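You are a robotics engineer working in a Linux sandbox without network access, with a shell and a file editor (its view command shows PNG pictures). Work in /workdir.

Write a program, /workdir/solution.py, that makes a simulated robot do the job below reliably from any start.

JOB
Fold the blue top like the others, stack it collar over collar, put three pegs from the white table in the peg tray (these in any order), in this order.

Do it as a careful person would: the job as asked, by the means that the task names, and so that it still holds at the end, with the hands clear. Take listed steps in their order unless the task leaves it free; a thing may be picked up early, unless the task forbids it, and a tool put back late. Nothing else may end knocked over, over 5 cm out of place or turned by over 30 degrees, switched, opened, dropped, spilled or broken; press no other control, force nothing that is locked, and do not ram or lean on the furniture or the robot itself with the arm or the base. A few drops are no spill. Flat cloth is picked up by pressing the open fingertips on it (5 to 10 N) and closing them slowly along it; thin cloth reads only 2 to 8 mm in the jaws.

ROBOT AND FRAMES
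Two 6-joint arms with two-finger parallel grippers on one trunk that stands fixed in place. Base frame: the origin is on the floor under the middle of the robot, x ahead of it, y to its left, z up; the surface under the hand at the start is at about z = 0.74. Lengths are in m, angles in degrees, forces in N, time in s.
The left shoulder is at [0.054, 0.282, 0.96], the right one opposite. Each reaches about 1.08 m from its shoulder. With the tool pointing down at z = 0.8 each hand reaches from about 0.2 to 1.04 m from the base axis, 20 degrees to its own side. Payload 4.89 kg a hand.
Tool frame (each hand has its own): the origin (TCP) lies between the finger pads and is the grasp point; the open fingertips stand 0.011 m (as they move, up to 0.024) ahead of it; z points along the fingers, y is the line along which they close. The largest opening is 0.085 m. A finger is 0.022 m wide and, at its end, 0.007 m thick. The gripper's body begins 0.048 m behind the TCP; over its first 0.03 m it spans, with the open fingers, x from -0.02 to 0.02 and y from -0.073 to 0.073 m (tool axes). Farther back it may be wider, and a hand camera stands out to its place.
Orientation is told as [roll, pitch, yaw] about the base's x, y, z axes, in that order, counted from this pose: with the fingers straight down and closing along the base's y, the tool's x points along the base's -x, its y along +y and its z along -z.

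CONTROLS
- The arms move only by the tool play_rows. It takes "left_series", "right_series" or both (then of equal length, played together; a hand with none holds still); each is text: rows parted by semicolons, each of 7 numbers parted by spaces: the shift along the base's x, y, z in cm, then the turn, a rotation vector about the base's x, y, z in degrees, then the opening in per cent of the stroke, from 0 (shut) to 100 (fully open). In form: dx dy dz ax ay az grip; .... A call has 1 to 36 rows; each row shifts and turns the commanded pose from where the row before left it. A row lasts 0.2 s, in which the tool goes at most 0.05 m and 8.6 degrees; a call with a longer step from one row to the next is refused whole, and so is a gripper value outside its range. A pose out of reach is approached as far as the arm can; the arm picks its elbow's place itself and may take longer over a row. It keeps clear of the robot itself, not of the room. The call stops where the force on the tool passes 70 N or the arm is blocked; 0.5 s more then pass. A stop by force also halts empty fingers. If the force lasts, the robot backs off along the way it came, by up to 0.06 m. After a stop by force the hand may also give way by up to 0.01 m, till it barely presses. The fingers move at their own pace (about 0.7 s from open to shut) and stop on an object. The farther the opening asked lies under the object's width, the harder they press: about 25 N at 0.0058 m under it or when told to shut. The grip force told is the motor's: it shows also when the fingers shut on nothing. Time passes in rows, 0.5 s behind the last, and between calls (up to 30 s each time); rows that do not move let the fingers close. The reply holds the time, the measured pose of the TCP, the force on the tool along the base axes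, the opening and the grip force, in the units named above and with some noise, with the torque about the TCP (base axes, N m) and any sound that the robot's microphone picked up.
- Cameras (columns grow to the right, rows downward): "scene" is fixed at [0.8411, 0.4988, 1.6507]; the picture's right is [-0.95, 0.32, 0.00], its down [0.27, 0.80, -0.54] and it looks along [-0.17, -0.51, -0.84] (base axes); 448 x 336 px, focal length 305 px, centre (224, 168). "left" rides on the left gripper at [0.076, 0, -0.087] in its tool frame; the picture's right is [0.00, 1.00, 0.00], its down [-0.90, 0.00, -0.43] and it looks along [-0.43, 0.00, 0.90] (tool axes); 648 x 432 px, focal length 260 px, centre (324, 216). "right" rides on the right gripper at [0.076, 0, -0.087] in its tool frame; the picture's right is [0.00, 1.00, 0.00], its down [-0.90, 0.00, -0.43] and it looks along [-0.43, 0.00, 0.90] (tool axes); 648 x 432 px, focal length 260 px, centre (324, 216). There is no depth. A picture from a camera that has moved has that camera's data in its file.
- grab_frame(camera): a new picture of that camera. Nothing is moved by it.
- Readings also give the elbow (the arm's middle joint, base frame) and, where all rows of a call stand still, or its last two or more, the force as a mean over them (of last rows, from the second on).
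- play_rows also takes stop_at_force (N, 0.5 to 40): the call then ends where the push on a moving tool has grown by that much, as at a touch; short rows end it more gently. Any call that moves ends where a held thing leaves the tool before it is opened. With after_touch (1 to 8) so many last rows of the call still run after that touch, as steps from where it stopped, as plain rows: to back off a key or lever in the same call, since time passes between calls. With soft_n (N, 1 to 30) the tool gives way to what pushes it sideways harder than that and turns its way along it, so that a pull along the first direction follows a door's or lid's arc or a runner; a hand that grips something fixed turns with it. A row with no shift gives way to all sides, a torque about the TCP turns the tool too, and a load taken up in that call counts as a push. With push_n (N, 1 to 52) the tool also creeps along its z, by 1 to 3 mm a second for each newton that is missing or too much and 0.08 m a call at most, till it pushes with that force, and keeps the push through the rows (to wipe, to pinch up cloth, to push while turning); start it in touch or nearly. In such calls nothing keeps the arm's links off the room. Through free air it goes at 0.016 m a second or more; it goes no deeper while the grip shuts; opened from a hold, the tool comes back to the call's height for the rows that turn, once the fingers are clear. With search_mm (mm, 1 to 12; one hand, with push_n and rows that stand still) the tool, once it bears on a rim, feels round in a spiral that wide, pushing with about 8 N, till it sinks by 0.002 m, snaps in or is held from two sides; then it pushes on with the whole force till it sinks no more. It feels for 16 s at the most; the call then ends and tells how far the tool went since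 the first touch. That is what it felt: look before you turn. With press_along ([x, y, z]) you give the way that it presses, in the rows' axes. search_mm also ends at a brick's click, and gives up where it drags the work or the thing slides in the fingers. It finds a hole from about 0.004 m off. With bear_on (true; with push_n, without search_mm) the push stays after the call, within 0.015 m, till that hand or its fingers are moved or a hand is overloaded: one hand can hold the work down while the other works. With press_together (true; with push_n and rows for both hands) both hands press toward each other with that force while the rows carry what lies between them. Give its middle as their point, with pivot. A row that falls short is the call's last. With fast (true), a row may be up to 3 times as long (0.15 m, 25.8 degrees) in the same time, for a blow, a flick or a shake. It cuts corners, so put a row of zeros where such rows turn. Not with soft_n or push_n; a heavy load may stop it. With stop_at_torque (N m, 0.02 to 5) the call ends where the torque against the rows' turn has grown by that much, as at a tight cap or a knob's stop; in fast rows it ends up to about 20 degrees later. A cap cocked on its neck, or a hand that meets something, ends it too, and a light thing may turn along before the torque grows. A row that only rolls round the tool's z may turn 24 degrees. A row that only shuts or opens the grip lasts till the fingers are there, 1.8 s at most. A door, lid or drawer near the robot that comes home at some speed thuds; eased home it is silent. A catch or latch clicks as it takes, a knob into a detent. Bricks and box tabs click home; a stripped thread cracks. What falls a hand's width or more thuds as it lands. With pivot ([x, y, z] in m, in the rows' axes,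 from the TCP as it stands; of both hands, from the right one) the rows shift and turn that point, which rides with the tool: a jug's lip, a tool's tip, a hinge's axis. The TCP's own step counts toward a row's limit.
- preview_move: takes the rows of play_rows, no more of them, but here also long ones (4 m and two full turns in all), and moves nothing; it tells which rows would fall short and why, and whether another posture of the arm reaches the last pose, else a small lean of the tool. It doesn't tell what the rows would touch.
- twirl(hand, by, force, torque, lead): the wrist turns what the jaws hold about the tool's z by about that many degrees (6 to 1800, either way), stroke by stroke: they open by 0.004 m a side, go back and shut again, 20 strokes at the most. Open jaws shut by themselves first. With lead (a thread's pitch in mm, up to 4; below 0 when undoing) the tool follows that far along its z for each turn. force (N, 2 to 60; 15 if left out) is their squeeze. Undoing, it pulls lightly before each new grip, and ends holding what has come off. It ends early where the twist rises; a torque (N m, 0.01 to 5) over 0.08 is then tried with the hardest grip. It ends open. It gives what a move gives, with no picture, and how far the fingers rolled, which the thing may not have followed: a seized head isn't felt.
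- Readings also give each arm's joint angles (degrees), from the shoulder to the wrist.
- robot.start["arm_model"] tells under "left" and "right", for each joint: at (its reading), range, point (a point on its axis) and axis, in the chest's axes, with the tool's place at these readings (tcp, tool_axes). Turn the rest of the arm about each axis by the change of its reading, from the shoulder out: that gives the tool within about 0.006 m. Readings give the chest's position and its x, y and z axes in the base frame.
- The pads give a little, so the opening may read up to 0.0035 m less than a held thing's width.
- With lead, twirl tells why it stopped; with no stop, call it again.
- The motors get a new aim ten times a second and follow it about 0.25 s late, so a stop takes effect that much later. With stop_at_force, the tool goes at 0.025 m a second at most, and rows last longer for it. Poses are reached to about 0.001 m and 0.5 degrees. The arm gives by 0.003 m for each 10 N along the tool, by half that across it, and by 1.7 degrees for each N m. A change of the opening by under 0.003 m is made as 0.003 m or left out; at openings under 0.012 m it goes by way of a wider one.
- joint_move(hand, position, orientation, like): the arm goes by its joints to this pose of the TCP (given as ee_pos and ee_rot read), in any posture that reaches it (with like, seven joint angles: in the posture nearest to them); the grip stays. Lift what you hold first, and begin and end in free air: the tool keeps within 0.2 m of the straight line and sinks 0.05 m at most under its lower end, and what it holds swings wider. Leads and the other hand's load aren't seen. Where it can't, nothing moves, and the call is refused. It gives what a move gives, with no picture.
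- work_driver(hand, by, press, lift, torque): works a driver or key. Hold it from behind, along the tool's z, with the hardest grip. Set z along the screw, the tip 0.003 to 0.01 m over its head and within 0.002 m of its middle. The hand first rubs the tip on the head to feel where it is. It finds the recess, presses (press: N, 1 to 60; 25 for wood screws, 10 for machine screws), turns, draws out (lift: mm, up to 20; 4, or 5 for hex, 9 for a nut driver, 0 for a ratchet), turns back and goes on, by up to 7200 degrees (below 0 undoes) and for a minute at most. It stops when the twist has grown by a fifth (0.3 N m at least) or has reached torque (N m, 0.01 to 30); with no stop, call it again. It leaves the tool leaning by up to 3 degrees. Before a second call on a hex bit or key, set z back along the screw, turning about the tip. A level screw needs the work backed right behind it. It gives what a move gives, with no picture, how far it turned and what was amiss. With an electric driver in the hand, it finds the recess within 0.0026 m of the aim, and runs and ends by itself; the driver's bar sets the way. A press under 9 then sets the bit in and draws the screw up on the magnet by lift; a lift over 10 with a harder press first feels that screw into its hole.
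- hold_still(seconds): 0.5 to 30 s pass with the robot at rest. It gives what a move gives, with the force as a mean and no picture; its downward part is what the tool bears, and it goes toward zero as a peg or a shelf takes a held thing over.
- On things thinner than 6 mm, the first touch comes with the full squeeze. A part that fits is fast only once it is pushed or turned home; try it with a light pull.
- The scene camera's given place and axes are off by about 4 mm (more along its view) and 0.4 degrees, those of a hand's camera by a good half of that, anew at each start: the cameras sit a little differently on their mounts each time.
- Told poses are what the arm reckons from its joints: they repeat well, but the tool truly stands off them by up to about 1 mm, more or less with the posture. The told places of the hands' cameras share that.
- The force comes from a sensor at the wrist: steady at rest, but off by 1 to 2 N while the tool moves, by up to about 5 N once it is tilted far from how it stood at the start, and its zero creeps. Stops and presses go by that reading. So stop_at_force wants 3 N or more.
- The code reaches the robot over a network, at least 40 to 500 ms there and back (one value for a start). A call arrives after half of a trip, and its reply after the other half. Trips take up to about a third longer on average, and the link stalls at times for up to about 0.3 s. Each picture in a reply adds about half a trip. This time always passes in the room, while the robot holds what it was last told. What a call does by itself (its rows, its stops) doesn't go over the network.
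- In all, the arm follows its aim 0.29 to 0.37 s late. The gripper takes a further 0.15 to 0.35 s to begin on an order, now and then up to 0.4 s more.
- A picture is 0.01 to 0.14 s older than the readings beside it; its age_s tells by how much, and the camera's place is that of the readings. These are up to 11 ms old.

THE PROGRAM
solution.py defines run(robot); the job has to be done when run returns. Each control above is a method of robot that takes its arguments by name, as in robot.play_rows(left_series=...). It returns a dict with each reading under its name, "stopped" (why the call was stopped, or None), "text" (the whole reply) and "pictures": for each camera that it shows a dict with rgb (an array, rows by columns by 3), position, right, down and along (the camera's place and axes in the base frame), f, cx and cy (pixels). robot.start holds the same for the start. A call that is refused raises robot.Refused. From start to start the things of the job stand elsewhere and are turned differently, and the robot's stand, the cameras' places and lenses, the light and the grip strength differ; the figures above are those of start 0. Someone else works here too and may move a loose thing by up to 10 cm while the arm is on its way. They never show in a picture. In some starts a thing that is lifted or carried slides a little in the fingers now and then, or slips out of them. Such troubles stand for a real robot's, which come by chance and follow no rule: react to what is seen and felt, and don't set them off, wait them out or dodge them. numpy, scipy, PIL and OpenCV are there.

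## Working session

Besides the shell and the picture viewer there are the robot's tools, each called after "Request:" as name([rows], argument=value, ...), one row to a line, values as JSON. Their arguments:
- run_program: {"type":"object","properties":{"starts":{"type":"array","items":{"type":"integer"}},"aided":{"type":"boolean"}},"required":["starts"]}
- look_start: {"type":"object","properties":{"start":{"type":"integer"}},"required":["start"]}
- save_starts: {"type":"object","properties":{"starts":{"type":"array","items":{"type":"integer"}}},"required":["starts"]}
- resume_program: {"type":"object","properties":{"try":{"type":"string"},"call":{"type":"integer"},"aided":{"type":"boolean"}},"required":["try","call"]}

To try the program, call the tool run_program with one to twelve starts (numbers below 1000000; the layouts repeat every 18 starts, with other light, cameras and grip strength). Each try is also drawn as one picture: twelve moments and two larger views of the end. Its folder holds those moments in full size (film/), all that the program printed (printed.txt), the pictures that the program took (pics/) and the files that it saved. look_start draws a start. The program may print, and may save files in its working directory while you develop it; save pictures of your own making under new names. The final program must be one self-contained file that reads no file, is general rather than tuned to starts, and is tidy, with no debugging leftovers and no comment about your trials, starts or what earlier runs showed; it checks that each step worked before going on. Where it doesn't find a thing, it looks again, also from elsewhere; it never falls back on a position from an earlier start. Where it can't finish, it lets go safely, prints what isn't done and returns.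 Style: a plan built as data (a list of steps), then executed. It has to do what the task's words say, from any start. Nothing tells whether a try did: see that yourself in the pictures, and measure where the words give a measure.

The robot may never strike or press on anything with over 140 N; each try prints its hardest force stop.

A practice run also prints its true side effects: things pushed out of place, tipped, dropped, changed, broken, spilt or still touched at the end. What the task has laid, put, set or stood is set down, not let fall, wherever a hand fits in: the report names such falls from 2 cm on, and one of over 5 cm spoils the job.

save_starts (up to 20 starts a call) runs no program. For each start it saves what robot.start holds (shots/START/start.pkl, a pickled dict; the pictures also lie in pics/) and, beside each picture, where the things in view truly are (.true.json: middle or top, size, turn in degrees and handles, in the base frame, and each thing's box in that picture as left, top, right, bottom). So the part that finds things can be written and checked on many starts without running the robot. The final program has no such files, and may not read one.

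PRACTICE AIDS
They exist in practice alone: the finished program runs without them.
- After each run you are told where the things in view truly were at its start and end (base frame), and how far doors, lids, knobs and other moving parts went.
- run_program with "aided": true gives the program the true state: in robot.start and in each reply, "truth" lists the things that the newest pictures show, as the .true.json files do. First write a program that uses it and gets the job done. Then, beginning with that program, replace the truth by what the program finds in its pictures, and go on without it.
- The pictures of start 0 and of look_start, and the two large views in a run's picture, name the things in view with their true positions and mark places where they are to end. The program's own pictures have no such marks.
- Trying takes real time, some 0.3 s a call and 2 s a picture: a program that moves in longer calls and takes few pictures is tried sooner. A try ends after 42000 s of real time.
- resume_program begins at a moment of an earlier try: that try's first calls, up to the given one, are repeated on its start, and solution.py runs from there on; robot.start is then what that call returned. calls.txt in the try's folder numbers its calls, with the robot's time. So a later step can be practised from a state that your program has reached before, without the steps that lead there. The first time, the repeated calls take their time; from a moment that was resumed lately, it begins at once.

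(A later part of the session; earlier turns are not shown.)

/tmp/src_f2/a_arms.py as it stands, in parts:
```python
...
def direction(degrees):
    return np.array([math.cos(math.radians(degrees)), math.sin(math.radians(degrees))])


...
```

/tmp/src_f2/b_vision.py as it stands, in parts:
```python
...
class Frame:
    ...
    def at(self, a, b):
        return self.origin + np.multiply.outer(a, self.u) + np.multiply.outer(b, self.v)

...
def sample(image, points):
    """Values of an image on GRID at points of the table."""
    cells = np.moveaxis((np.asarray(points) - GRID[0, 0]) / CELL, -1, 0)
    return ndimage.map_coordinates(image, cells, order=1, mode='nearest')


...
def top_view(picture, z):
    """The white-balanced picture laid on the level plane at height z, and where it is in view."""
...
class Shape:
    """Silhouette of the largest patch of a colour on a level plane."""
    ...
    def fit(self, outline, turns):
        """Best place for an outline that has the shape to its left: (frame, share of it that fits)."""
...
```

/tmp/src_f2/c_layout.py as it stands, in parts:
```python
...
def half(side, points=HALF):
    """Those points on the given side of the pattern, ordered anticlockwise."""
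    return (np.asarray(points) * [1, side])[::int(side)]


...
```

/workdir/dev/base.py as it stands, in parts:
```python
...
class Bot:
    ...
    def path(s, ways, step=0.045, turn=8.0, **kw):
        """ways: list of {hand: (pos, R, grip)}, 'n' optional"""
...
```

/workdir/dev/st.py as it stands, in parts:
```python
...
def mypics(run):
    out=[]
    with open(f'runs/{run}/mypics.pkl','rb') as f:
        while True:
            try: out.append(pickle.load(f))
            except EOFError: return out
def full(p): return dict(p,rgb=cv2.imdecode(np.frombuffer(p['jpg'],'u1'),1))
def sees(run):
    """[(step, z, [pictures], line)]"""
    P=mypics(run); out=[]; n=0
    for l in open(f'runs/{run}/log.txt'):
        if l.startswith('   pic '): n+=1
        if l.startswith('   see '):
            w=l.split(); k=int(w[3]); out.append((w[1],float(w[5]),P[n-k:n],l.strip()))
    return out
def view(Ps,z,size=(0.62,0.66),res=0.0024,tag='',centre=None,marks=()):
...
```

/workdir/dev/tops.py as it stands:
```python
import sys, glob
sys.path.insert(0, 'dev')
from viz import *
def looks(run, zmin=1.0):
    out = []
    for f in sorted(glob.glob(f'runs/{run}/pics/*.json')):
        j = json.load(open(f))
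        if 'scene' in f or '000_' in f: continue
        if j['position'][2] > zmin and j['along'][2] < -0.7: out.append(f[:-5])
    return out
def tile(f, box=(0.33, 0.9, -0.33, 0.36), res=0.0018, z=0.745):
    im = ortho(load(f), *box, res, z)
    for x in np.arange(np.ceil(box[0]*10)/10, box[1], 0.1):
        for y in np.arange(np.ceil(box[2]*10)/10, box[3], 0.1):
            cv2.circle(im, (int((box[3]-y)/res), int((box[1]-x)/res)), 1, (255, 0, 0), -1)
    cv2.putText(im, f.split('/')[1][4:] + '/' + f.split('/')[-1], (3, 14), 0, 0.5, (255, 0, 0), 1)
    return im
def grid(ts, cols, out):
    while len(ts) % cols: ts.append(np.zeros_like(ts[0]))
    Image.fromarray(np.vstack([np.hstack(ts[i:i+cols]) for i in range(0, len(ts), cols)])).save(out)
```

```bash
cd /workdir; cat src/a_arms.py; cat dev/harness.py dev/r7.py dev/rv.py dev/ds.py dev/rc.py
```

```text
"""Folds the blue top, stacks it on the pile and puts three pegs in the tray.

The top is shaken out by letting it hang from one corner after another, laid face down, folded
(sides, sleeves, in half) and carried onto the pile. The hands' cameras check each stage, and a
poor result is taken up again. PLAN, at the end, lists the steps.
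"""
import math
from dataclasses import dataclass

import cv2
import numpy as np
from scipy import ndimage
from scipy.optimize import minimize
from scipy.spatial.transform import Rotation

HANDS = ('left', 'right')
SIDE = {'left': 1.0, 'right': -1.0}
TABLE = 0.74            # height of the table top
TABLE_SIZE = np.array([0.72, 1.5])
WALL = 0.74             # from the table's near edge to the wall behind it
BASKET_SIZE, BASKET_RIM = np.array([0.34, 0.27]), TABLE + 0.055
TRAY_SIZE, TRAY_RIM = np.array([0.12, 0.10]), TABLE + 0.04
PILE_SIZE, PILE_TOP = np.array([0.244, 0.215]), TABLE + 0.041
FOLDED_SIZE = np.array([0.228, 0.202])  # of one top on the pile
PEGS, PEG_SIZE = 3, np.array([0.076, 0.022])
STROKE = 0.085          # largest opening of the jaws
TIP = 0.024             # shut fingertips ahead of the TCP
LEAST_SPAN, EASY_SPAN, FULL_SPAN = 0.17, 0.8, 0.811   # shoulder to wrist; the stretched arm makes 0.817
DOWN = np.diag([-1.0, 1.0, -1.0])
X, Y = np.array([1.0, 0.0]), np.array([0.0, 1.0])


def unit(v):
    v = np.asarray(v, float)
    return v / np.linalg.norm(v)


def angle(v):
    return math.degrees(math.atan2(v[1], v[0]))


def direction(degrees):
    return np.array([math.cos(math.radians(degrees)), math.sin(math.radians(degrees))])


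def normal(v):
    """v turned a quarter turn anticlockwise."""
    return np.array([-v[1], v[0]])


def wrap(degrees, period=360):
    return (degrees + period / 2) % period - period / 2


def other(hand):
    return 'right' if hand == 'left' else 'left'


def rotation(yaw, lean):
    """Tool axes for a yaw and a lean (the level way the fingers point, times degrees)."""
    swing = Rotation.from_rotvec([lean[1], -lean[0], 0], degrees=True)
    return (swing * Rotation.from_euler('z', yaw, degrees=True)).as_matrix() @ DOWN


def heading(hand, p):
    """Way of the arm's plane when its wrist stands over p."""
    d = np.array([p[0] - 0.06, p[1] - 0.42 * SIDE[hand]])
    return angle(d) + SIDE[hand] * math.degrees(math.asin(min(1.0, 0.134 / np.linalg.norm(d))))


def span(hand, tip, lean):
    """Shoulder-to-wrist distance that a fingertip place and lean need."""
    z = rotation(0, lean)[:, 2]
    wrist = np.asarray(tip) - (0.242 + TIP) * z
    ahead = direction(heading(hand, wrist))
    joint = wrist - 0.1 * unit(np.cross(z, np.append(normal(ahead), 0)))
    return math.hypot((joint[:2] - [0.06, 0.42 * SIDE[hand]]) @ ahead, joint[2] - 0.96)


def most_lean(z):
    """Largest lean that keeps the camera and the wrist off the table with the fingertips at height z."""
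    return np.interp(z - TABLE, [0.0, 0.02, 0.15], [36, 42, 70])


def lean_to_reach(hand, tip, lean=(0, 0), way=None):
    """The given lean, changed along way (by default outward) until the arm is neither too stretched nor too bent at tip."""
    way = direction(heading(hand, tip)) if way is None else way
    lean = np.asarray(lean, float)
    while span(hand, tip, lean) > EASY_SPAN and np.linalg.norm(lean + way) <= most_lean(tip[2]):
        lean = lean + way
    while span(hand, tip, lean) < LEAST_SPAN and np.linalg.norm(lean - way) <= most_lean(tip[2]):
        lean = lean - way
    return lean


def reaches(hand, xy, z):
    return span(hand, [*xy, z], direction(heading(hand, xy)) * most_lean(z)) < FULL_SPAN


def pulled_in(hand, xy, z, way):
    """xy, moved along way as far as it takes to bring it within reach."""
    return next((xy + way * s for s in np.arange(0, 0.4, 0.005) if reaches(hand, xy + way * s, z)), xy)


def upright_at(hand, xy, z):
    """xy, moved back towards the shoulder until the hand can stand upright there."""
    xy, back = np.asarray(xy, float), direction(heading(hand, xy))
    while span(hand, [*xy, z], (0, 0)) > EASY_SPAN:
        xy = xy - 0.01 * back
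    return xy


def distance(hand, points):
    """Level distance from the arm's first axis."""
    return np.linalg.norm(np.asarray(points) - [0.06, 0.42 * SIDE[hand]], axis=-1)


def flat_grip(hand, xy, z, across, lean):
    """Line of the jaws (as near to across as reach allows) and a lean that keeps both fingertips level."""
    options = []
    for turn in range(-90, 91, 10):
        line = direction(angle(across) + turn)
        way = normal(line) * np.sign(normal(line) @ direction(heading(hand, xy)))
        tilt = lean_to_reach(hand, [*xy, z], way * (way @ lean), way)
        needed = span(hand, [*xy, z], tilt)
        short = max(0.0, needed - EASY_SPAN, LEAST_SPAN - needed)
        options.append((3000 * short + abs(turn) + np.linalg.norm(tilt - lean), line, tilt))
    return min(options, key=lambda option: option[0])[1:]


def touching(level, opening, lean):
    """Height of the waypoint at which the fingertips, so far open, just touch a surface."""
    lead = 0.011 + 0.93 * (math.sqrt(0.0571 ** 2 - (opening / 2 - 0.005) ** 2) - 0.043)
    tilt = math.radians(np.linalg.norm(lean))
    return level + 0.011 * math.sin(tilt) - (TIP - lead) * math.cos(tilt)


def jaw_yaw(across, near):
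    """Of the two yaws that close the jaws along across, the one nearer to near."""
    return near + wrap(angle(across) - 90 - near, 180)


@dataclass
class To:
    """A waypoint of the shut fingertips; what is left out stays as it was."""
    xy: object = None
    z: float = None
    yaw: float = None
    lean: object = None     # the hand leans farther outward where reach or the wall calls for it
    jaws: float = None
    rows: int = 1
    step: float = 0.047
    rigid: bool = False     # no lean is added


class Arms:
    """Turns waypoints into rows and keeps the newest readings."""

    def __init__(self, robot):
        self.robot = robot
        self.reading = dict(robot.start)
        self.aim = {h: self.measured(h, self.width(h)) for h in HANDS}
        self.lean = {h: (0.0, 0.0) for h in HANDS}
        self.wall = math.inf    # x of the wall behind the table, once the table is found

    def width(self, hand):
        return self.reading[hand + '_grip_width']

    def xy(self, hand):
        return self.aim[hand][:2].copy()

    def z(self, hand):
        return self.aim[hand][2]

    def yaw(self, hand):
        return self.aim[hand][3]

    def measured(self, hand, jaws):
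        """Pose from the readings: fingertips x, y, z, yaw, lean x, lean y, opening."""
        turn = Rotation.from_euler('xyz', self.reading[hand + '_ee_rot'], degrees=True).as_matrix()
        z = -turn[:, 2]
        tip = np.array(self.reading[hand + '_ee_pos']) + TIP * z
        lean = z[:2] / max(np.linalg.norm(z[:2]), 1e-9) * math.degrees(math.acos(np.clip(-z[2], -1, 1)))
        spin = (rotation(0, lean) @ DOWN).T @ turn
        ahead = heading(hand, tip)
        return np.array([*tip, ahead + wrap(angle(spin[:, 0]) - ahead), *lean, jaws])

    def resolve(self, hand, before, to):
        pose = before.copy()
        for index, value in ((slice(0, 2), to.xy), (2, to.z), (3, to.yaw), (6, to.jaws)):
            if value is not None:
                pose[index] = value
        if to.lean is not None:
            self.lean[hand] = to.lean
        pose[4:6] = self.lean[hand] if to.rigid else lean_to_reach(hand, pose[:3], self.lean[hand])
        along, across = direction(pose[3])
        room = self.wall - 0.012 - max(0.047, 0.073 * abs(across) + 0.02 * abs(along), -0.105 * along)
        if pose[0] > room and not to.rigid:
            pose[4] = max(pose[4], min(25, math.degrees((pose[0] - room) / 0.07)))
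        pose[0] = min(pose[0], room + 0.07 * math.radians(max(pose[4], 0)))
        return pose

    @staticmethod
    def row(a, b):
        ra, rb = rotation(a[3], a[4:6]), rotation(b[3], b[4:6])
        shift = b[:3] - a[:3] - TIP * (rb[:, 2] - ra[:, 2])
        turn = Rotation.from_matrix(rb @ ra.T).as_rotvec(degrees=True)
        return np.array([*shift * 100, *turn, np.clip(b[6] / STROKE * 100, 0, 100)])

    def move(self, ways, **options):
        """Plays {hand: [To, ...]}, the hands in step. Returns why it stopped early, or None."""
        poses = {h: [self.aim[h]] for h in ways}
        for i in range(max(map(len, ways.values()))):
            tos = {h: w[i] if i < len(w) else To() for h, w in ways.items()}
            ends = {h: (poses[h][-1], self.resolve(h, poses[h][-1], tos[h])) for h in ways}
            count = max(t.rows for t in tos.values())
            for h, (a, b) in ends.items():
                parts = np.linspace(a, b, 7)
                rows = np.array([self.row(p, q) for p, q in zip(parts, parts[1:])]) * 6
                count = max(count, math.ceil(np.linalg.norm(rows[:, :3], axis=1).max() / 100 / tos[h].step),
                            math.ceil(np.linalg.norm(rows[:, 3:6], axis=1).max() / 8.3))
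            for h, (a, b) in ends.items():
                poses[h] += list(np.linspace(a, b, count + 1)[1:])
        total = len(next(iter(poses.values()))) - 1
        for first in range(0, total, 36):
            parts = {h: p[first:first + 37] for h, p in poses.items()}
            series = {h + '_series': '; '.join(' '.join('%.4f' % v for v in self.row(a, b)) for a, b in zip(p, p[1:]))
                      for h, p in parts.items()}
            try:
                reply = self.robot.play_rows(**series, **options)
            except self.robot.Refused as refusal:
                return str(refusal)
            self.reading.update(reply)
            stopped = reply['stopped']
            for h, p in parts.items():
                now = self.measured(h, p[-1][6])
                off = self.row(now, p[-1])
                astray = max(np.linalg.norm(off[:3]) / 1.2, np.linalg.norm(off[3:6]) / 4)     # under 1 when it follows well
                self.aim[h] = now if reply['stopped'] or astray > 1 else p[-1]
                if astray > 1.5 and not stopped:
                    stopped = 'the %s hand fell short' % h
            if stopped:
                return stopped
        return None

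    def picture(self, camera):
        reply = self.robot.grab_frame(camera=camera)
        self.reading.update(reply)
        return dict(reply['pictures'][camera], jaws_open=self.width(camera) > 0.075)


# ================================================================ development harness
import time, traceback
PILES = [(.88,-.52),(.72,-.38),(.55,.03),(.57,-.22),(.65,.03),(.95,-.20),(.49,.03),(.52,-.09),(.62,-.14),(.57,-.10),(.59,.05),(.89,-.30),(.72,-.06),(.69,.01),(.97,-.25),(.63,.03),(.74,-.25),(.95,-.20)]
BASKETS = [(.90,.33),(.55,.42),(.52,.72),(.48,.48),(.59,.79),(.74,.41),(.55,.64),(.50,.69),(.56,.58),(.71,.57),(.55,.68),(.81,.39),(.62,.74),(.67,.69),(.98,.38),(.52,.88),(.61,.43),(.83,.54)]
DEV = {'log': None, 'step': '', 't0': 0, 'n': 0, 'calls': 0}
def say(*a): print(*a, file=DEV['log'], flush=True)
def r3(v): return np.round(np.asarray(v, float), 3).tolist()
def fr(f): return None if f is None else (r3(f.origin), round(float(f.turn), 1))
_move, _picture, _cloth = Arms.move, Arms.picture, Worker.cloth
def move(self, ways, **kw):
    st = _move(self, ways, **kw); r = self.reading
    say('   mv t=%.1f wall=%.0f' % (r['t'], time.time() - DEV['t0']), *['| %s %s F%s w%.4f' % (h[0], r3(self.aim[h][:3]) + np.round(self.aim[h][3:6]).tolist(), r[h+'_force'], self.width(h)) for h in ways], ('STOP ' + st[:260]) if st else '')
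    return st
def picture(self, camera):
    p = _picture(self, camera); DEV['n'] += 1
    say('   pic', DEV['n'], camera, DEV['step'])
    if DEV.get('keep', True):
        import pickle
        with open('mypics.pkl', 'ab') as f: pickle.dump(dict({k: v for k, v in p.items() if k != 'rgb'}, step=DEV['step'], jpg=cv2.imencode('.jpg', p['rgb'], [cv2.IMWRITE_JPEG_QUALITY, 93])[1].tobytes()), f)
    return p
def cloth(self, pictures, z=TABLE + 0.005):
    top = _cloth(self, pictures, z)
    t = [t for t in self.arms.reading.get('truth') or [] if t['name'] == 'blue pyjama top']
    say('   see', DEV['step'], 'n', len(pictures), 'z %.3f area %.3f marks %d whole %s' % (z, top.area, len(top.marks), top.whole()), t and {k: t[0].get(k) for k in ('centre', 'corners', 'own_corners', 'neck', 'lies_open', 'top_z')},
        [(t['centre'], t['yaw']) for t in self.arms.reading.get('truth') or [] if t['name'] == 'folded pyjama top'])
    return top
Arms.move, Arms.picture, Worker.cloth = move, picture, cloth
def layout_of(job):
    return int(np.argmin([np.linalg.norm(job.pile.origin - p) + 0.3 * np.linalg.norm(job.basket.origin - b) for p, b in zip(PILES, BASKETS)]))
class Late(BaseException): pass
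_attempt, _run, _inspect, _edges, _tug = attempt, run, Job.inspect, Job.stack_edges, Job.tug
def inspect(self, place, ground, slack=0.0):
    c = _inspect(self, place, ground, slack); b = self.bundle
    say('   note bundle', fr(b), 'size', r3(b.size), 'fill %.2f stick %.3f collar %.2f' % (b.shape.area / b.size.prod(), np.max(np.abs(b.rim) - b.size / 2), b.collar_shows), r3(b.collar), 'rough %.3f' % b.roughness, 'pile', fr(self.pile), c)
    return c
def stack_edges(self):
    e = _edges(self); say('   note edges', r3([x[2] for x in e])); return e
def tug(self, *a):
    say('   note tug', *map(r3, a)); return _tug(self, *a)
Job.inspect, Job.stack_edges, Job.tug = inspect, stack_edges, tug
def before(job, name): pass
def after(job, name, complaint): return complaint
def attempt(job, step):
    name = step.action.__name__
    def logged(job):
        DEV['step'] = name
        if before(job, name): return None
        say('STEP', name)
        try:
            c = step.action(job)
        except Failed as f:
            say('FAILED', name, f); raise
        say('DONE', name, c or '', fr(job.frame))
        if name == 'survey':
            DEV['layout'] = layout_of(job); after(job, name, c)
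            say('LAYOUT', DEV['layout'], list(globals().get('K', {}).values()), 'edge', r3([job.edge, job.end]), 'pile', fr(job.pile), 'tray', fr(job.tray), 'place', fr(job.place), 'line', fr(job.line), 'spot', job.tray_spot)
        return c
    c, failed = _attempt(job, Step(step.name, logged, step.tries))
    return (c, failed) if failed else (after(job, name, c), False)
def wall(): return time.time() - DEV['t0']
def run(robot):
    DEV.update(log=open('log.txt', 'w'), t0=time.time(), n=0, passes=0)
    try: _run(robot)
    except Late: say('LATE')
    except Exception: say('Trace', traceback.format_exc())


# Forced recoveries: after each good lay_by_sleeves the top is taken up in a wrong way.
SCRIPTS = {
    0: 'wrongL any right', 5: 'any wrongR any', 11: 'right any wrongL', 14: 'wrongR any right', 17: 'any wrongL any',
    2: 'wrongL any right', 6: 'any wrongL any', 7: 'right any wrongL', 9: 'swap any wrongL', 3: 'wrongR any any', 13: 'any any any', 16: 'any swap any'}
_take_cuffs, _find_cuffs = Job.take_cuffs, find_cuffs
def find_cuffs(top):
    mode, DEV['mode'] = DEV.get('mode'), None
    if mode is None:
        c = _find_cuffs(top); say('   note cuffs', {h: r3(p) for h, p in c.items()}); return c
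    l, r = top.extreme([-0.4, 1]), top.extreme([-0.4, -1]); say('   note forced', mode, r3(l), r3(r))
    return {'any': {}, 'wrongL': {'left': r}, 'wrongR': {'right': l}, 'right': {'right': r}, 'swap': {}}[mode]
def before(job, name):
    if wall() > 11500: raise Late()
def after(job, name, complaint):
    if name == 'survey': DEV['todo'] = SCRIPTS.get(DEV['layout'], 'any any any').split() + ['any'] * 9
    if name == 'lay_by_sleeves' and not complaint and DEV['todo'][0] != 'swap':
        DEV['mode'] = DEV['todo'].pop(0); return 'forced ' + DEV['mode']
    if name == 'fold_sleeves' and DEV['todo'][0] == 'swap':
        DEV['todo'].pop(0); return 'forced from the folded sides'
    return complaint
TIME_TO_IMPROVE = TIME_TO_RECOVER = 5000
"""rv.py run starts [first]: recovery sequences, one row per attempt -> /tmp/a.png"""
import sys; sys.path.insert(0,'/workdir/dev')
from st import *
run=sys.argv[1]; ts=[]
for s in sys.argv[2].split(','):
    L=[x for x in sees(f'{run}_start{s}') if x[0] in('take_cuffs','take_corner','take_opposite_corner','take_sleeves') and not (x[0]=='take_corner' and x[1]>0.77)]
    rows=[]
    for x in L:
        if x[0]=='take_cuffs' or not rows: rows.append({})
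        rows[-1][x[0]]=x
    for k,r in list(enumerate(rows))[int(sys.argv[3]) if len(sys.argv)>3 else 1:]:
        if len(r)<2: continue
        for t in('take_cuffs','take_corner','take_opposite_corner','take_sleeves'):
            ts.append(cv2.resize(view(r[t][2],r[t][1],(0.7,0.7),0.003,f'{s}.{k} {t[5:]}',marks=truth_marks(r[t][3])),(233,233)) if t in r else np.zeros((233,233,3),'u1'))
grid(ts,8,'/tmp/a.png')
"""Builds /tmp/ds.pkl: silhouettes of the lying top with the true corners."""
import sys,glob,pickle; sys.path.insert(0,'/workdir/dev')
from st import *
import pv
D=[]
def pack(tag,Ps,marks):
    s=S.Shape(Ps,S.blue,0.745)
    if s.area<0.03: return
    c=(s.points.min(0)+s.points.max(0))/2; box=(c[0]-.35,c[0]+.35-1e-6,c[1]-.35,c[1]+.35-1e-6); res=0.003
    T=[ortho(p,*box,res,0.745).astype('f4') for p in Ps]; T=[t*200/np.percentile(p['rgb'].reshape(-1,3),75,axis=0) for t,p in zip(T,Ps)]
    if len(T)==2: w=T[0].shape[1]//2; im=np.hstack([T[0][:,:w],T[1][:,w:]])
    else: im=T[0]
    D.append(dict(tag=tag,rim=s.rim,marks=s.marks,truth=marks,im=np.clip(im,0,255).astype('u1'),box=box))
for d in sorted(glob.glob('runs/*/mypics.pkl')):
    r=d.split('/')[1]
    for t,z,p,l in sees(r):
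        if t in('take_sleeves','lay_by_sleeves','lay_by_hem') or (t=='take_corner' and len(p)==2): pack(f'{r[9:]} {t}',[full(q) for q in p],truth_marks(l))
for r in ('020_start377','020_start378'):
    P=pv.pics(r)
    for k,(n,t,f) in enumerate(P[:-1]):
        if P[k+1][0]==n+1 and k>30:
            Ps=[{a:(np.array(v) if a in('position','right','down','along') else v) for a,v in load(x).items()} for x in (f,P[k+1][2])]
            pack(f'{r[9:]} #{n}',Ps,())
pickle.dump(D,open('/tmp/ds.pkl','wb')); print(len(D))
import sys,pickle; sys.path.insert(0,'/workdir/dev'); sys.path.insert(0,'/workdir')
import numpy as np, cv2, solution as S
from tops import grid
from multiprocessing import Pool
D=pickle.load(open('/tmp/ds.pkl','rb'))
def shape(d):
    keep=S.colour_map; S.colour_map=lambda *a:(S.cells_of(d['rim']).astype(float),np.ones(S.GRID.shape[:2],bool))
    s=S.Shape([],S.blue,.74); S.colour_map=keep; s.marks=d['marks']; return s
def fits(i):
    top=shape(D[i]); return {side:top.fit(S.half(side,S.FLANK),range(0,360,9)) for side in (1,-1)}
def draw(d,tag,pts=(),lines=()):
    im=d['im'].copy(); b=d['box']; px=lambda p:(int((b[3]-p[1])/.003),int((b[1]-p[0])/.003))
    for i,m in enumerate(d['truth']): cv2.circle(im,px(m),2,[(255,255,0),(255,255,0),(255,0,0),(0,255,0),(255,255,255)][i],-1)
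    for l,c in lines: cv2.polylines(im,[np.int32([px(p) for p in l])],False,c,1)
    for p,c in pts: cv2.circle(im,px(p),7,c,2)
    for k,t in enumerate(tag.split('\n')): cv2.putText(im,t,(3,12+13*k),0,0.42,(200,0,0),1)
    return cv2.resize(im,(233,233))
if __name__=='__main__':
    with Pool(2) as p: F=p.map(fits,range(len(D)))
    pickle.dump([{k:(f.origin,f.turn,s) for k,(f,s) in x.items()} for x in F],open('/tmp/fits.pkl','wb'))
```

```bash
cd /workdir; cat dev/st.py; ls runs | tail -14; python3 dev/rv.py 021 288,291,299,301 1
```

```text
"""st.py run starts steps cols res [size] [n]: top views of what the program saw -> /tmp/a.png"""
import sys,re,pickle,glob; sys.path.insert(0,'/workdir/dev'); sys.path.insert(0,'/workdir')
from tops import *
import solution as S
def mypics(run):
    out=[]
    with open(f'runs/{run}/mypics.pkl','rb') as f:
        while True:
            try: out.append(pickle.load(f))
            except EOFError: return out
def full(p): return dict(p,rgb=cv2.imdecode(np.frombuffer(p['jpg'],'u1'),1))
def sees(run):
    """[(step, z, [pictures], line)]"""
    P=mypics(run); out=[]; n=0
    for l in open(f'runs/{run}/log.txt'):
        if l.startswith('   pic '): n+=1
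        if l.startswith('   see '):
            w=l.split(); k=int(w[3]); out.append((w[1],float(w[5]),P[n-k:n],l.strip()))
    return out
def view(Ps,z,size=(0.62,0.66),res=0.0024,tag='',centre=None,marks=()):
    Ps=[full(p) for p in Ps]
    if centre is None:
        s=S.Shape(Ps,S.blue,z); centre=(s.points.min(0)+s.points.max(0))/2 if s.area else np.array([.6,0])
    box=(centre[0]-size[0]/2,centre[0]-size[0]/2+size[0]-1e-6,centre[1]-size[1]/2,centre[1]-size[1]/2+size[1]-1e-6)
    T=[ortho(p,*box,res,z).astype('f4') for p in Ps]
    T=[t*200/np.percentile(p['rgb'].reshape(-1,3),75,axis=0) for t,p in zip(T,Ps)]
    if len(T)==2: w=T[0].shape[1]//2; im=np.hstack([T[0][:,:w],T[1][:,w:]])
    else: im=T[0]
    im=np.ascontiguousarray(np.clip(im,0,255).astype('u1'))
    px=lambda x,y:(int((box[3]-y)/res), int((box[1]-x)/res))
    for x in np.arange(np.ceil(box[0]*10)/10, box[1], 0.1):
        for y in np.arange(np.ceil(box[2]*10)/10, box[3], 0.1):
            cv2.circle(im, px(x,y), 1, (255, 0, 0), -1)
    for i,m in enumerate(marks): cv2.circle(im, px(*m[:2]), 3, [(255,255,0),(255,255,0),(255,0,255),(255,0,255),(0,255,0)][i], 1)
    cv2.putText(im,tag,(3,12),0,0.42,(255,0,0),1); return im
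def truth_marks(l):
    import ast
    if '{' not in l: return ()
    T=ast.literal_eval(l[l.index('{'):l.index('}')+1]); return T['own_corners']+[T['neck']]
if __name__=='__main__':
    run,starts,steps,cols,res=sys.argv[1],sys.argv[2].split(','),sys.argv[3].split(','),int(sys.argv[4]),float(sys.argv[5]); size=tuple(map(float,sys.argv[6].split(','))) if len(sys.argv)>6 else (0.62,0.66); ts=[]
    if starts==['all']: starts=sorted((d.split('start')[1] for d in glob.glob(f'runs/{run}_start*')),key=lambda s:int(s)%18)
    for s in starts:
        L=[x for x in sees(f'{run}_start{s}') if any(x[0].startswith(t) for t in steps) and not (x[0]=='take_corner' and x[1]>0.77)]
        n=int(sys.argv[7]) if len(sys.argv)>7 else 99; L=L[:n] if n>0 else L[n:]
        row=[view(p,z,size,res,f'{s}/L{int(s)%18} {t}',marks=truth_marks(l)) for t,z,p,l in L]
        if len(steps)>1 and row:
            while len(row)%cols: row.append(np.zeros_like(row[0]))
        ts+=row
    h,w=ts[0].shape[:2]; grid([cv2.resize(t,(w,h)) for t in ts],cols,'/tmp/a.png')
020_start379
020_start380
021_start288
021_start290
021_start291
021_start293
021_start294
021_start295
021_start297
021_start299
021_start301
021_start304
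021_start305
021_start338
```

View /tmp/a.png

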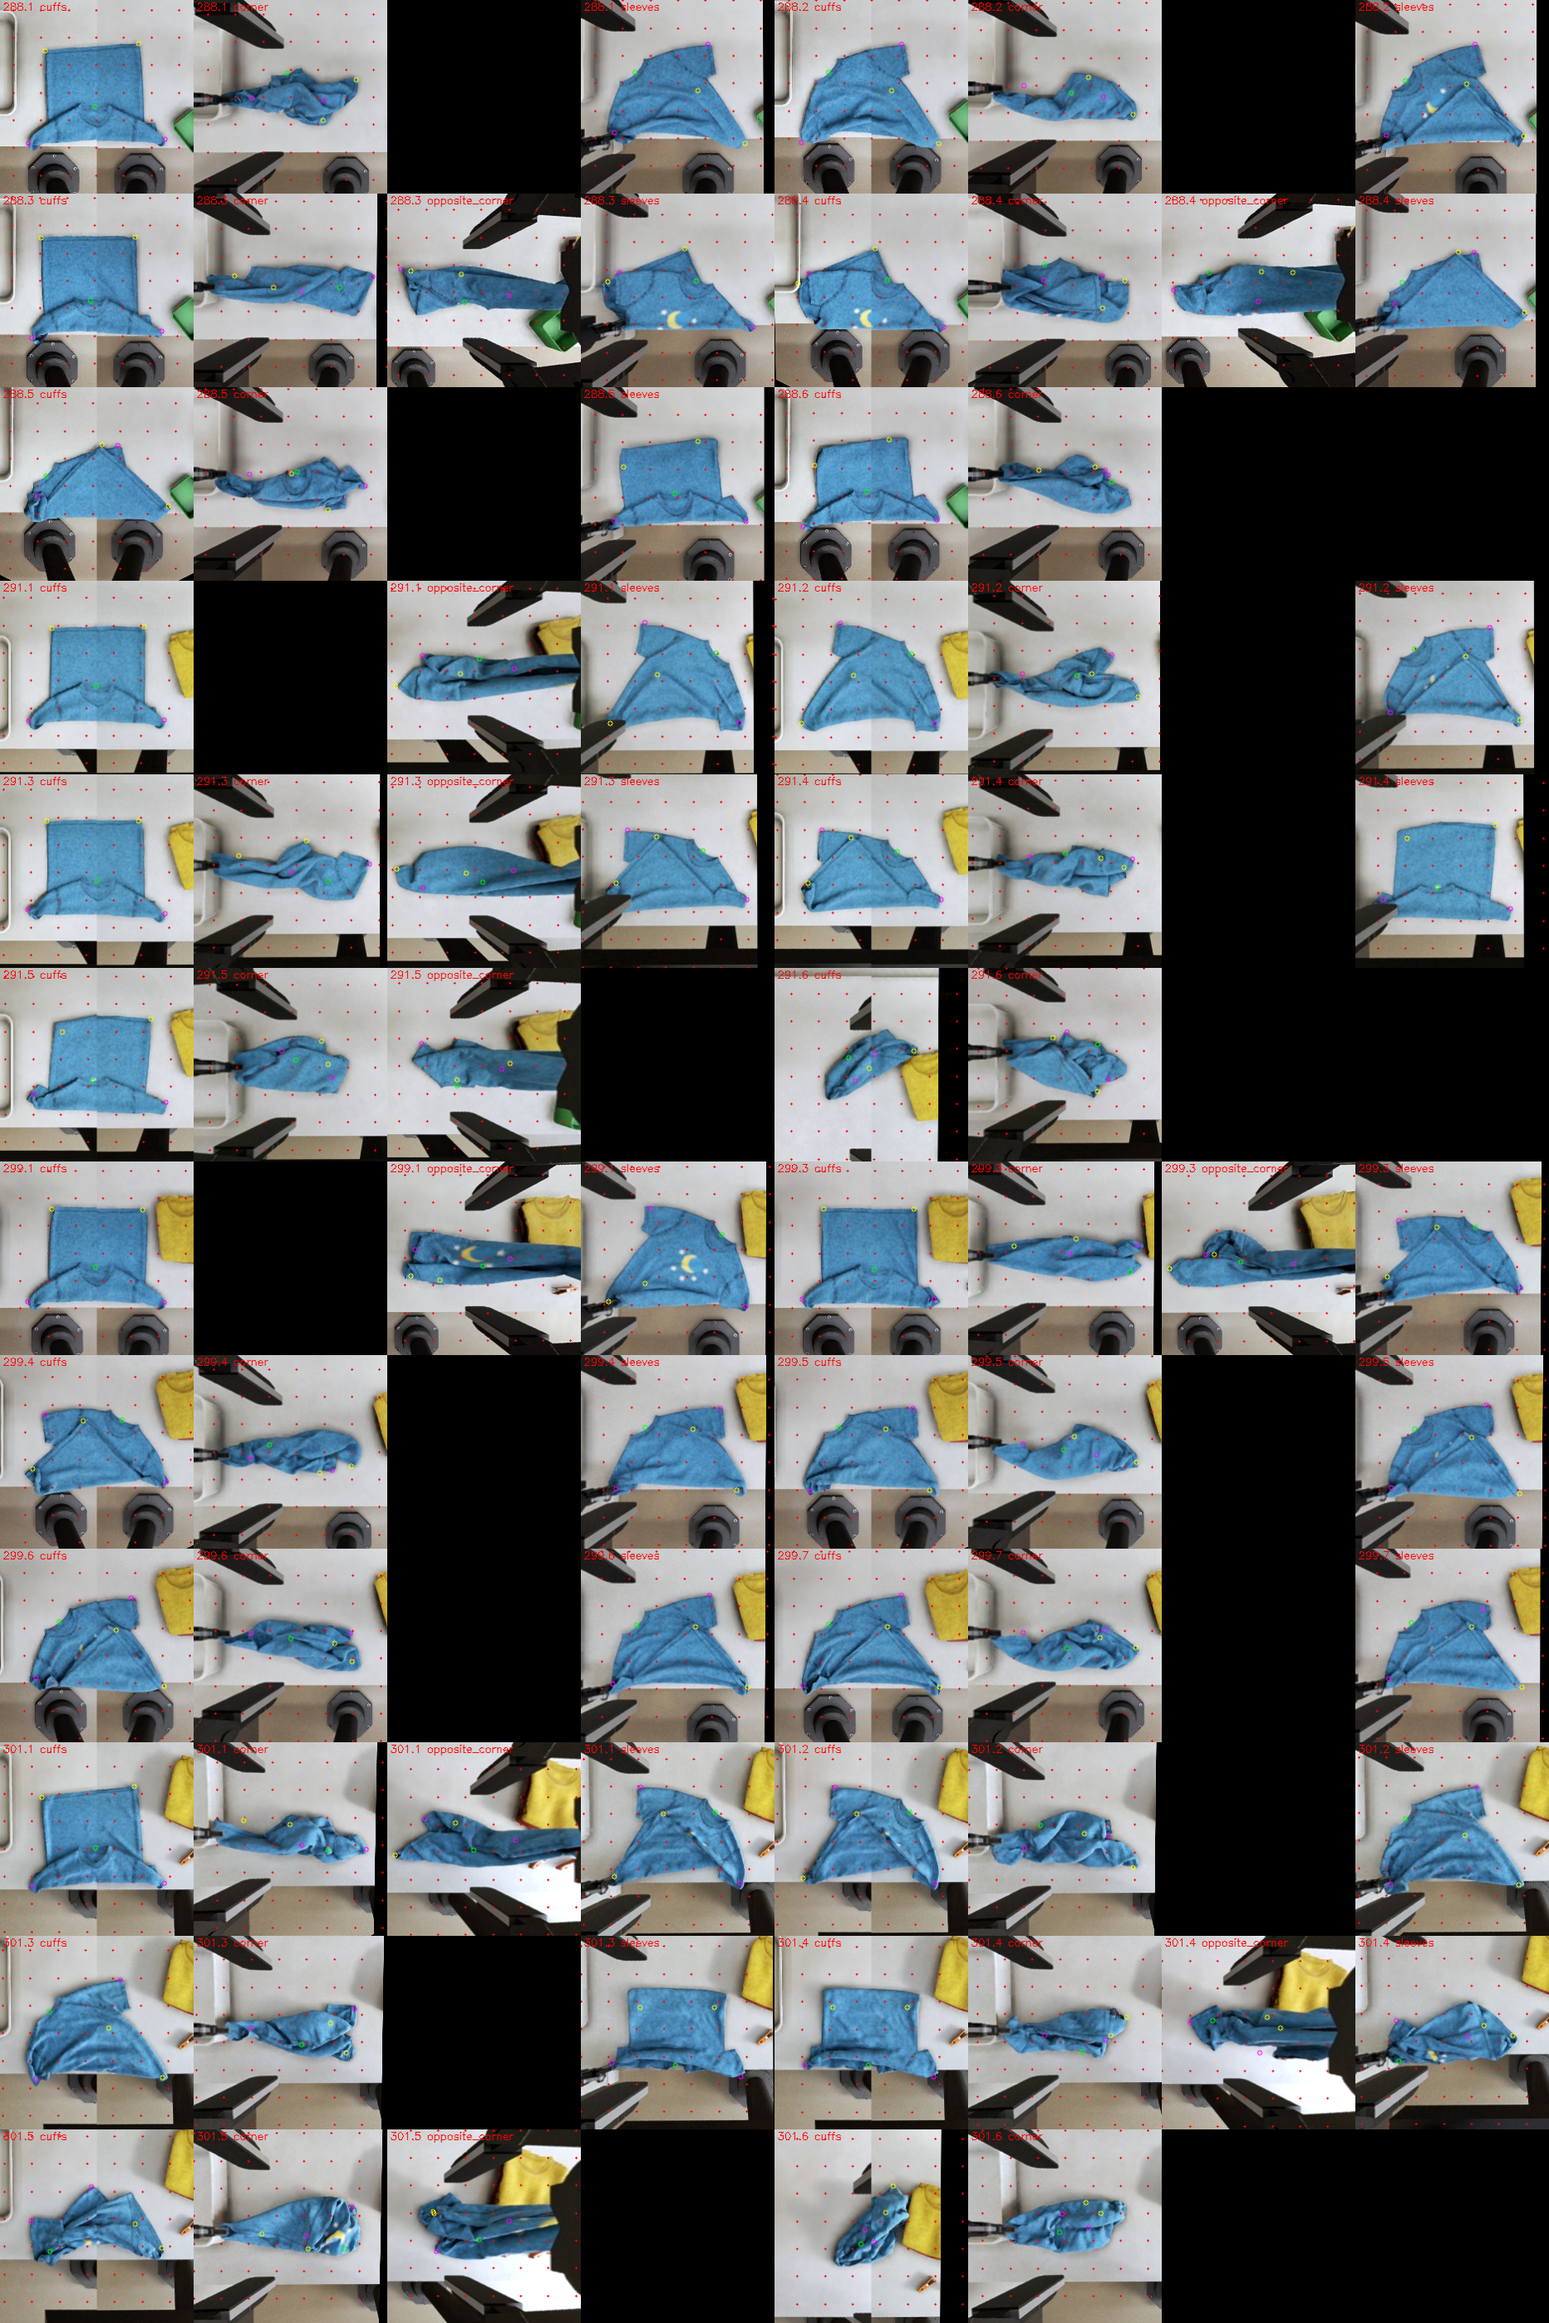

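```bash
cd /workdir; cat > dev/ap.py <<'E'
import re,glob,ast,numpy as np
for f in sorted(glob.glob('runs/02[1]_*/log.txt'))+sorted(glob.glob('runs/01[789]_*/log.txt')):
    pos={}; out=[]; L=open(f).read().split('\n')
    for i,l in enumerate(L):
        if l.startswith('   mv'):
            for h,p in re.findall(r'\| ([lr]) (\[[^\]]*\])',l): pos[h]=np.array(ast.literal_eval(p)[:3])
        if l=='STEP take_sleeves' and L[i+1].startswith('   mv'):
            F=[ast.literal_eval(x) for x in re.findall(r'F(\[[^\]]*\])',L[i+1])]
            res=next((x for x in L[i+1:] if x.startswith(('DONE','FAILED'))),'')
            out.append('%.2f/%.0f%s'%(np.linalg.norm(pos['l']-pos['r']),abs(F[0][1]-F[1][1])/2,'' if res.startswith('DONE') else '!' if 'STOP' in L[i+1] or 'view' in res else 'x'))
    print(f[5:17],*out)
E
python3 dev/ap.py
cat > dev/fc.py <<'E'
import sys,glob,pickle; sys.path.insert(0,'/workdir/dev')
from st import *
from multiprocessing import Pool
def one(a):
    r,k,t,p,l=a
    Ps=[full(q) for q in p]; top=S.Shape(Ps,S.blue,0.745)
    if top.area<0.05: return None
    frame,share=max((top.fit(S.half(side,S.YOKE),range(0,360,9)) for side in (1,-1)),key=lambda f:f[1])
    if share<0.8: return None
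    pic=min(Ps,key=lambda p:np.linalg.norm(np.array(p['position'][:2])-frame.origin))
    rgb,_=S.top_view(pic,0.745); grey=cv2.GaussianBlur(np.log(rgb[...,2]+0.05),(0,0),0.7)
    arc=np.array([S.direction(frame.turn+180+t) for t in range(120,241,6)])
    necks=np.mgrid[-0.03:0.031:0.003,-0.03:0.031:0.003].reshape(2,-1).T
    sc=[]
    for R in (0.058,0.064):
        i,o,u=(S.sample(grey,frame.at(*necks.T)[:,None]+arc*(R+d)) for d in(-.007,0,.007)); sc.append(np.tanh(((i+u)/2-o)/0.05).mean(1))
    sc=np.max(sc,0); near=necks[:,0]>-0.012
    return (r,k,t,len(top.marks),share,sc[near].max(),necks[sc.argmax()],sc.max(),cv2.resize(view(p,0.745,(0.4,0.4),0.002,'',centre=frame.at(0.1,0)),(150,150)))
if __name__=='__main__':
    J=[]
    for d in sorted(glob.glob('runs/021*/mypics.pkl')):
        r=d.split('/')[1]
        J+=[(r,k,t,p,l) for k,(t,z,p,l) in enumerate(sees(r)) if t=='take_sleeves']
    with Pool(2) as P: R=[x for x in P.map(one,J) if x]
    R.sort(key=lambda x:(x[3]>60,x[5])); ts=[]
    for r,k,t,m,sh,s,n,sa,im in R:
        cv2.putText(im,f'{r[9:]} m{m} {s:.2f}',(2,12),0,0.42,(200,0,0),1); cv2.putText(im,f'{n[0]:.3f} {sa:.2f}',(2,144),0,0.42,(200,0,0),1); ts.append(im)
    grid(ts,10,'/tmp/a.png')
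E
time python3 dev/fc.py
```

```text
021_start288 0.39/0 0.36/0x 0.39/0 0.39/1x 0.42/0x 0.40/0x
021_start290 0.43/0 0.36/1x 0.39/0 0.40/1x 0.29/3x
021_start291 0.35/1 0.45/0x 0.40/0 0.44/0x 0.36/0x 0.29/0!
021_start293 0.45/0 0.42/0x 0.32/8x 0.36/3x 0.38/3x
021_start294 0.39/2 0.36/8x 0.41/1x 0.39/2x 0.41/1x
021_start295 0.40/1 0.43/0x 0.39/4x 0.44/0x 0.32/16x 0.34/17x
021_start297 0.42/0 0.35/6x 0.40/0x 0.34/0
021_start299 0.45/0 0.42/0x 0.45/0x 0.37/0x 0.39/0x 0.38/0x 0.40/0x
021_start301 0.42/1 0.46/0x 0.40/0x 0.36/0x 0.30/9 0.28/0!
021_start304 0.45/0 0.45/0x 0.38/4!
021_start305 0.46/0 0.35/8!
021_start338 0.45/0 0.45/0x 0.36/1 0.41/2x 0.35/8x
017_start235 0.45/0
017_start43/ 0.39/0
017_start47/ 0.43/0
017_start48/ 0.46/0
017_start51/ 0.48/0
017_start52/ 0.42/0
017_start53/ 0.47/0
017_start54/ 0.45/0
017_start59/ 0.38/0
017_start60/ 0.40/0
017_start64/ 0.44/0
017_start68/ 0.48/0
018_start252 0.39/0 0.44/0
018_start254 0.43/0 0.40/1
018_start255 0.38/1x 0.38/2x 0.35/6 0.44/0
018_start257 0.37/0 0.37/0
018_start258 0.47/0 0.38/0
018_start259 0.42/0 0.36/1
018_start261 0.44/0 0.45/0
018_start262 0.47/0 0.43/0
018_start263 0.41/0 0.44/1x
018_start265 0.47/0 0.37/0
018_start266 0.46/0 0.40/0x
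018_start268 0.41/0 0.43/0
019_start270 0.45/0
019_start273 0.32/8
019_start274 0.45/0
019_start275 0.43/0 0.36/0 0.38/1
019_start276 0.46/0
019_start277 0.40/1x 0.41/0x 0.38/6x 0.36/7x 0.31/8x 0.36/0!
019_start278 0.47/0
019_start283 0.43/0
019_start284 0.44/0
019_start285 0.45/0
019_start302 0.45/0 0.45/0
019_start320 0.43/0 0.40/0
real	0m22.912s
user	0m41.455s
sys	0m1.241s
```

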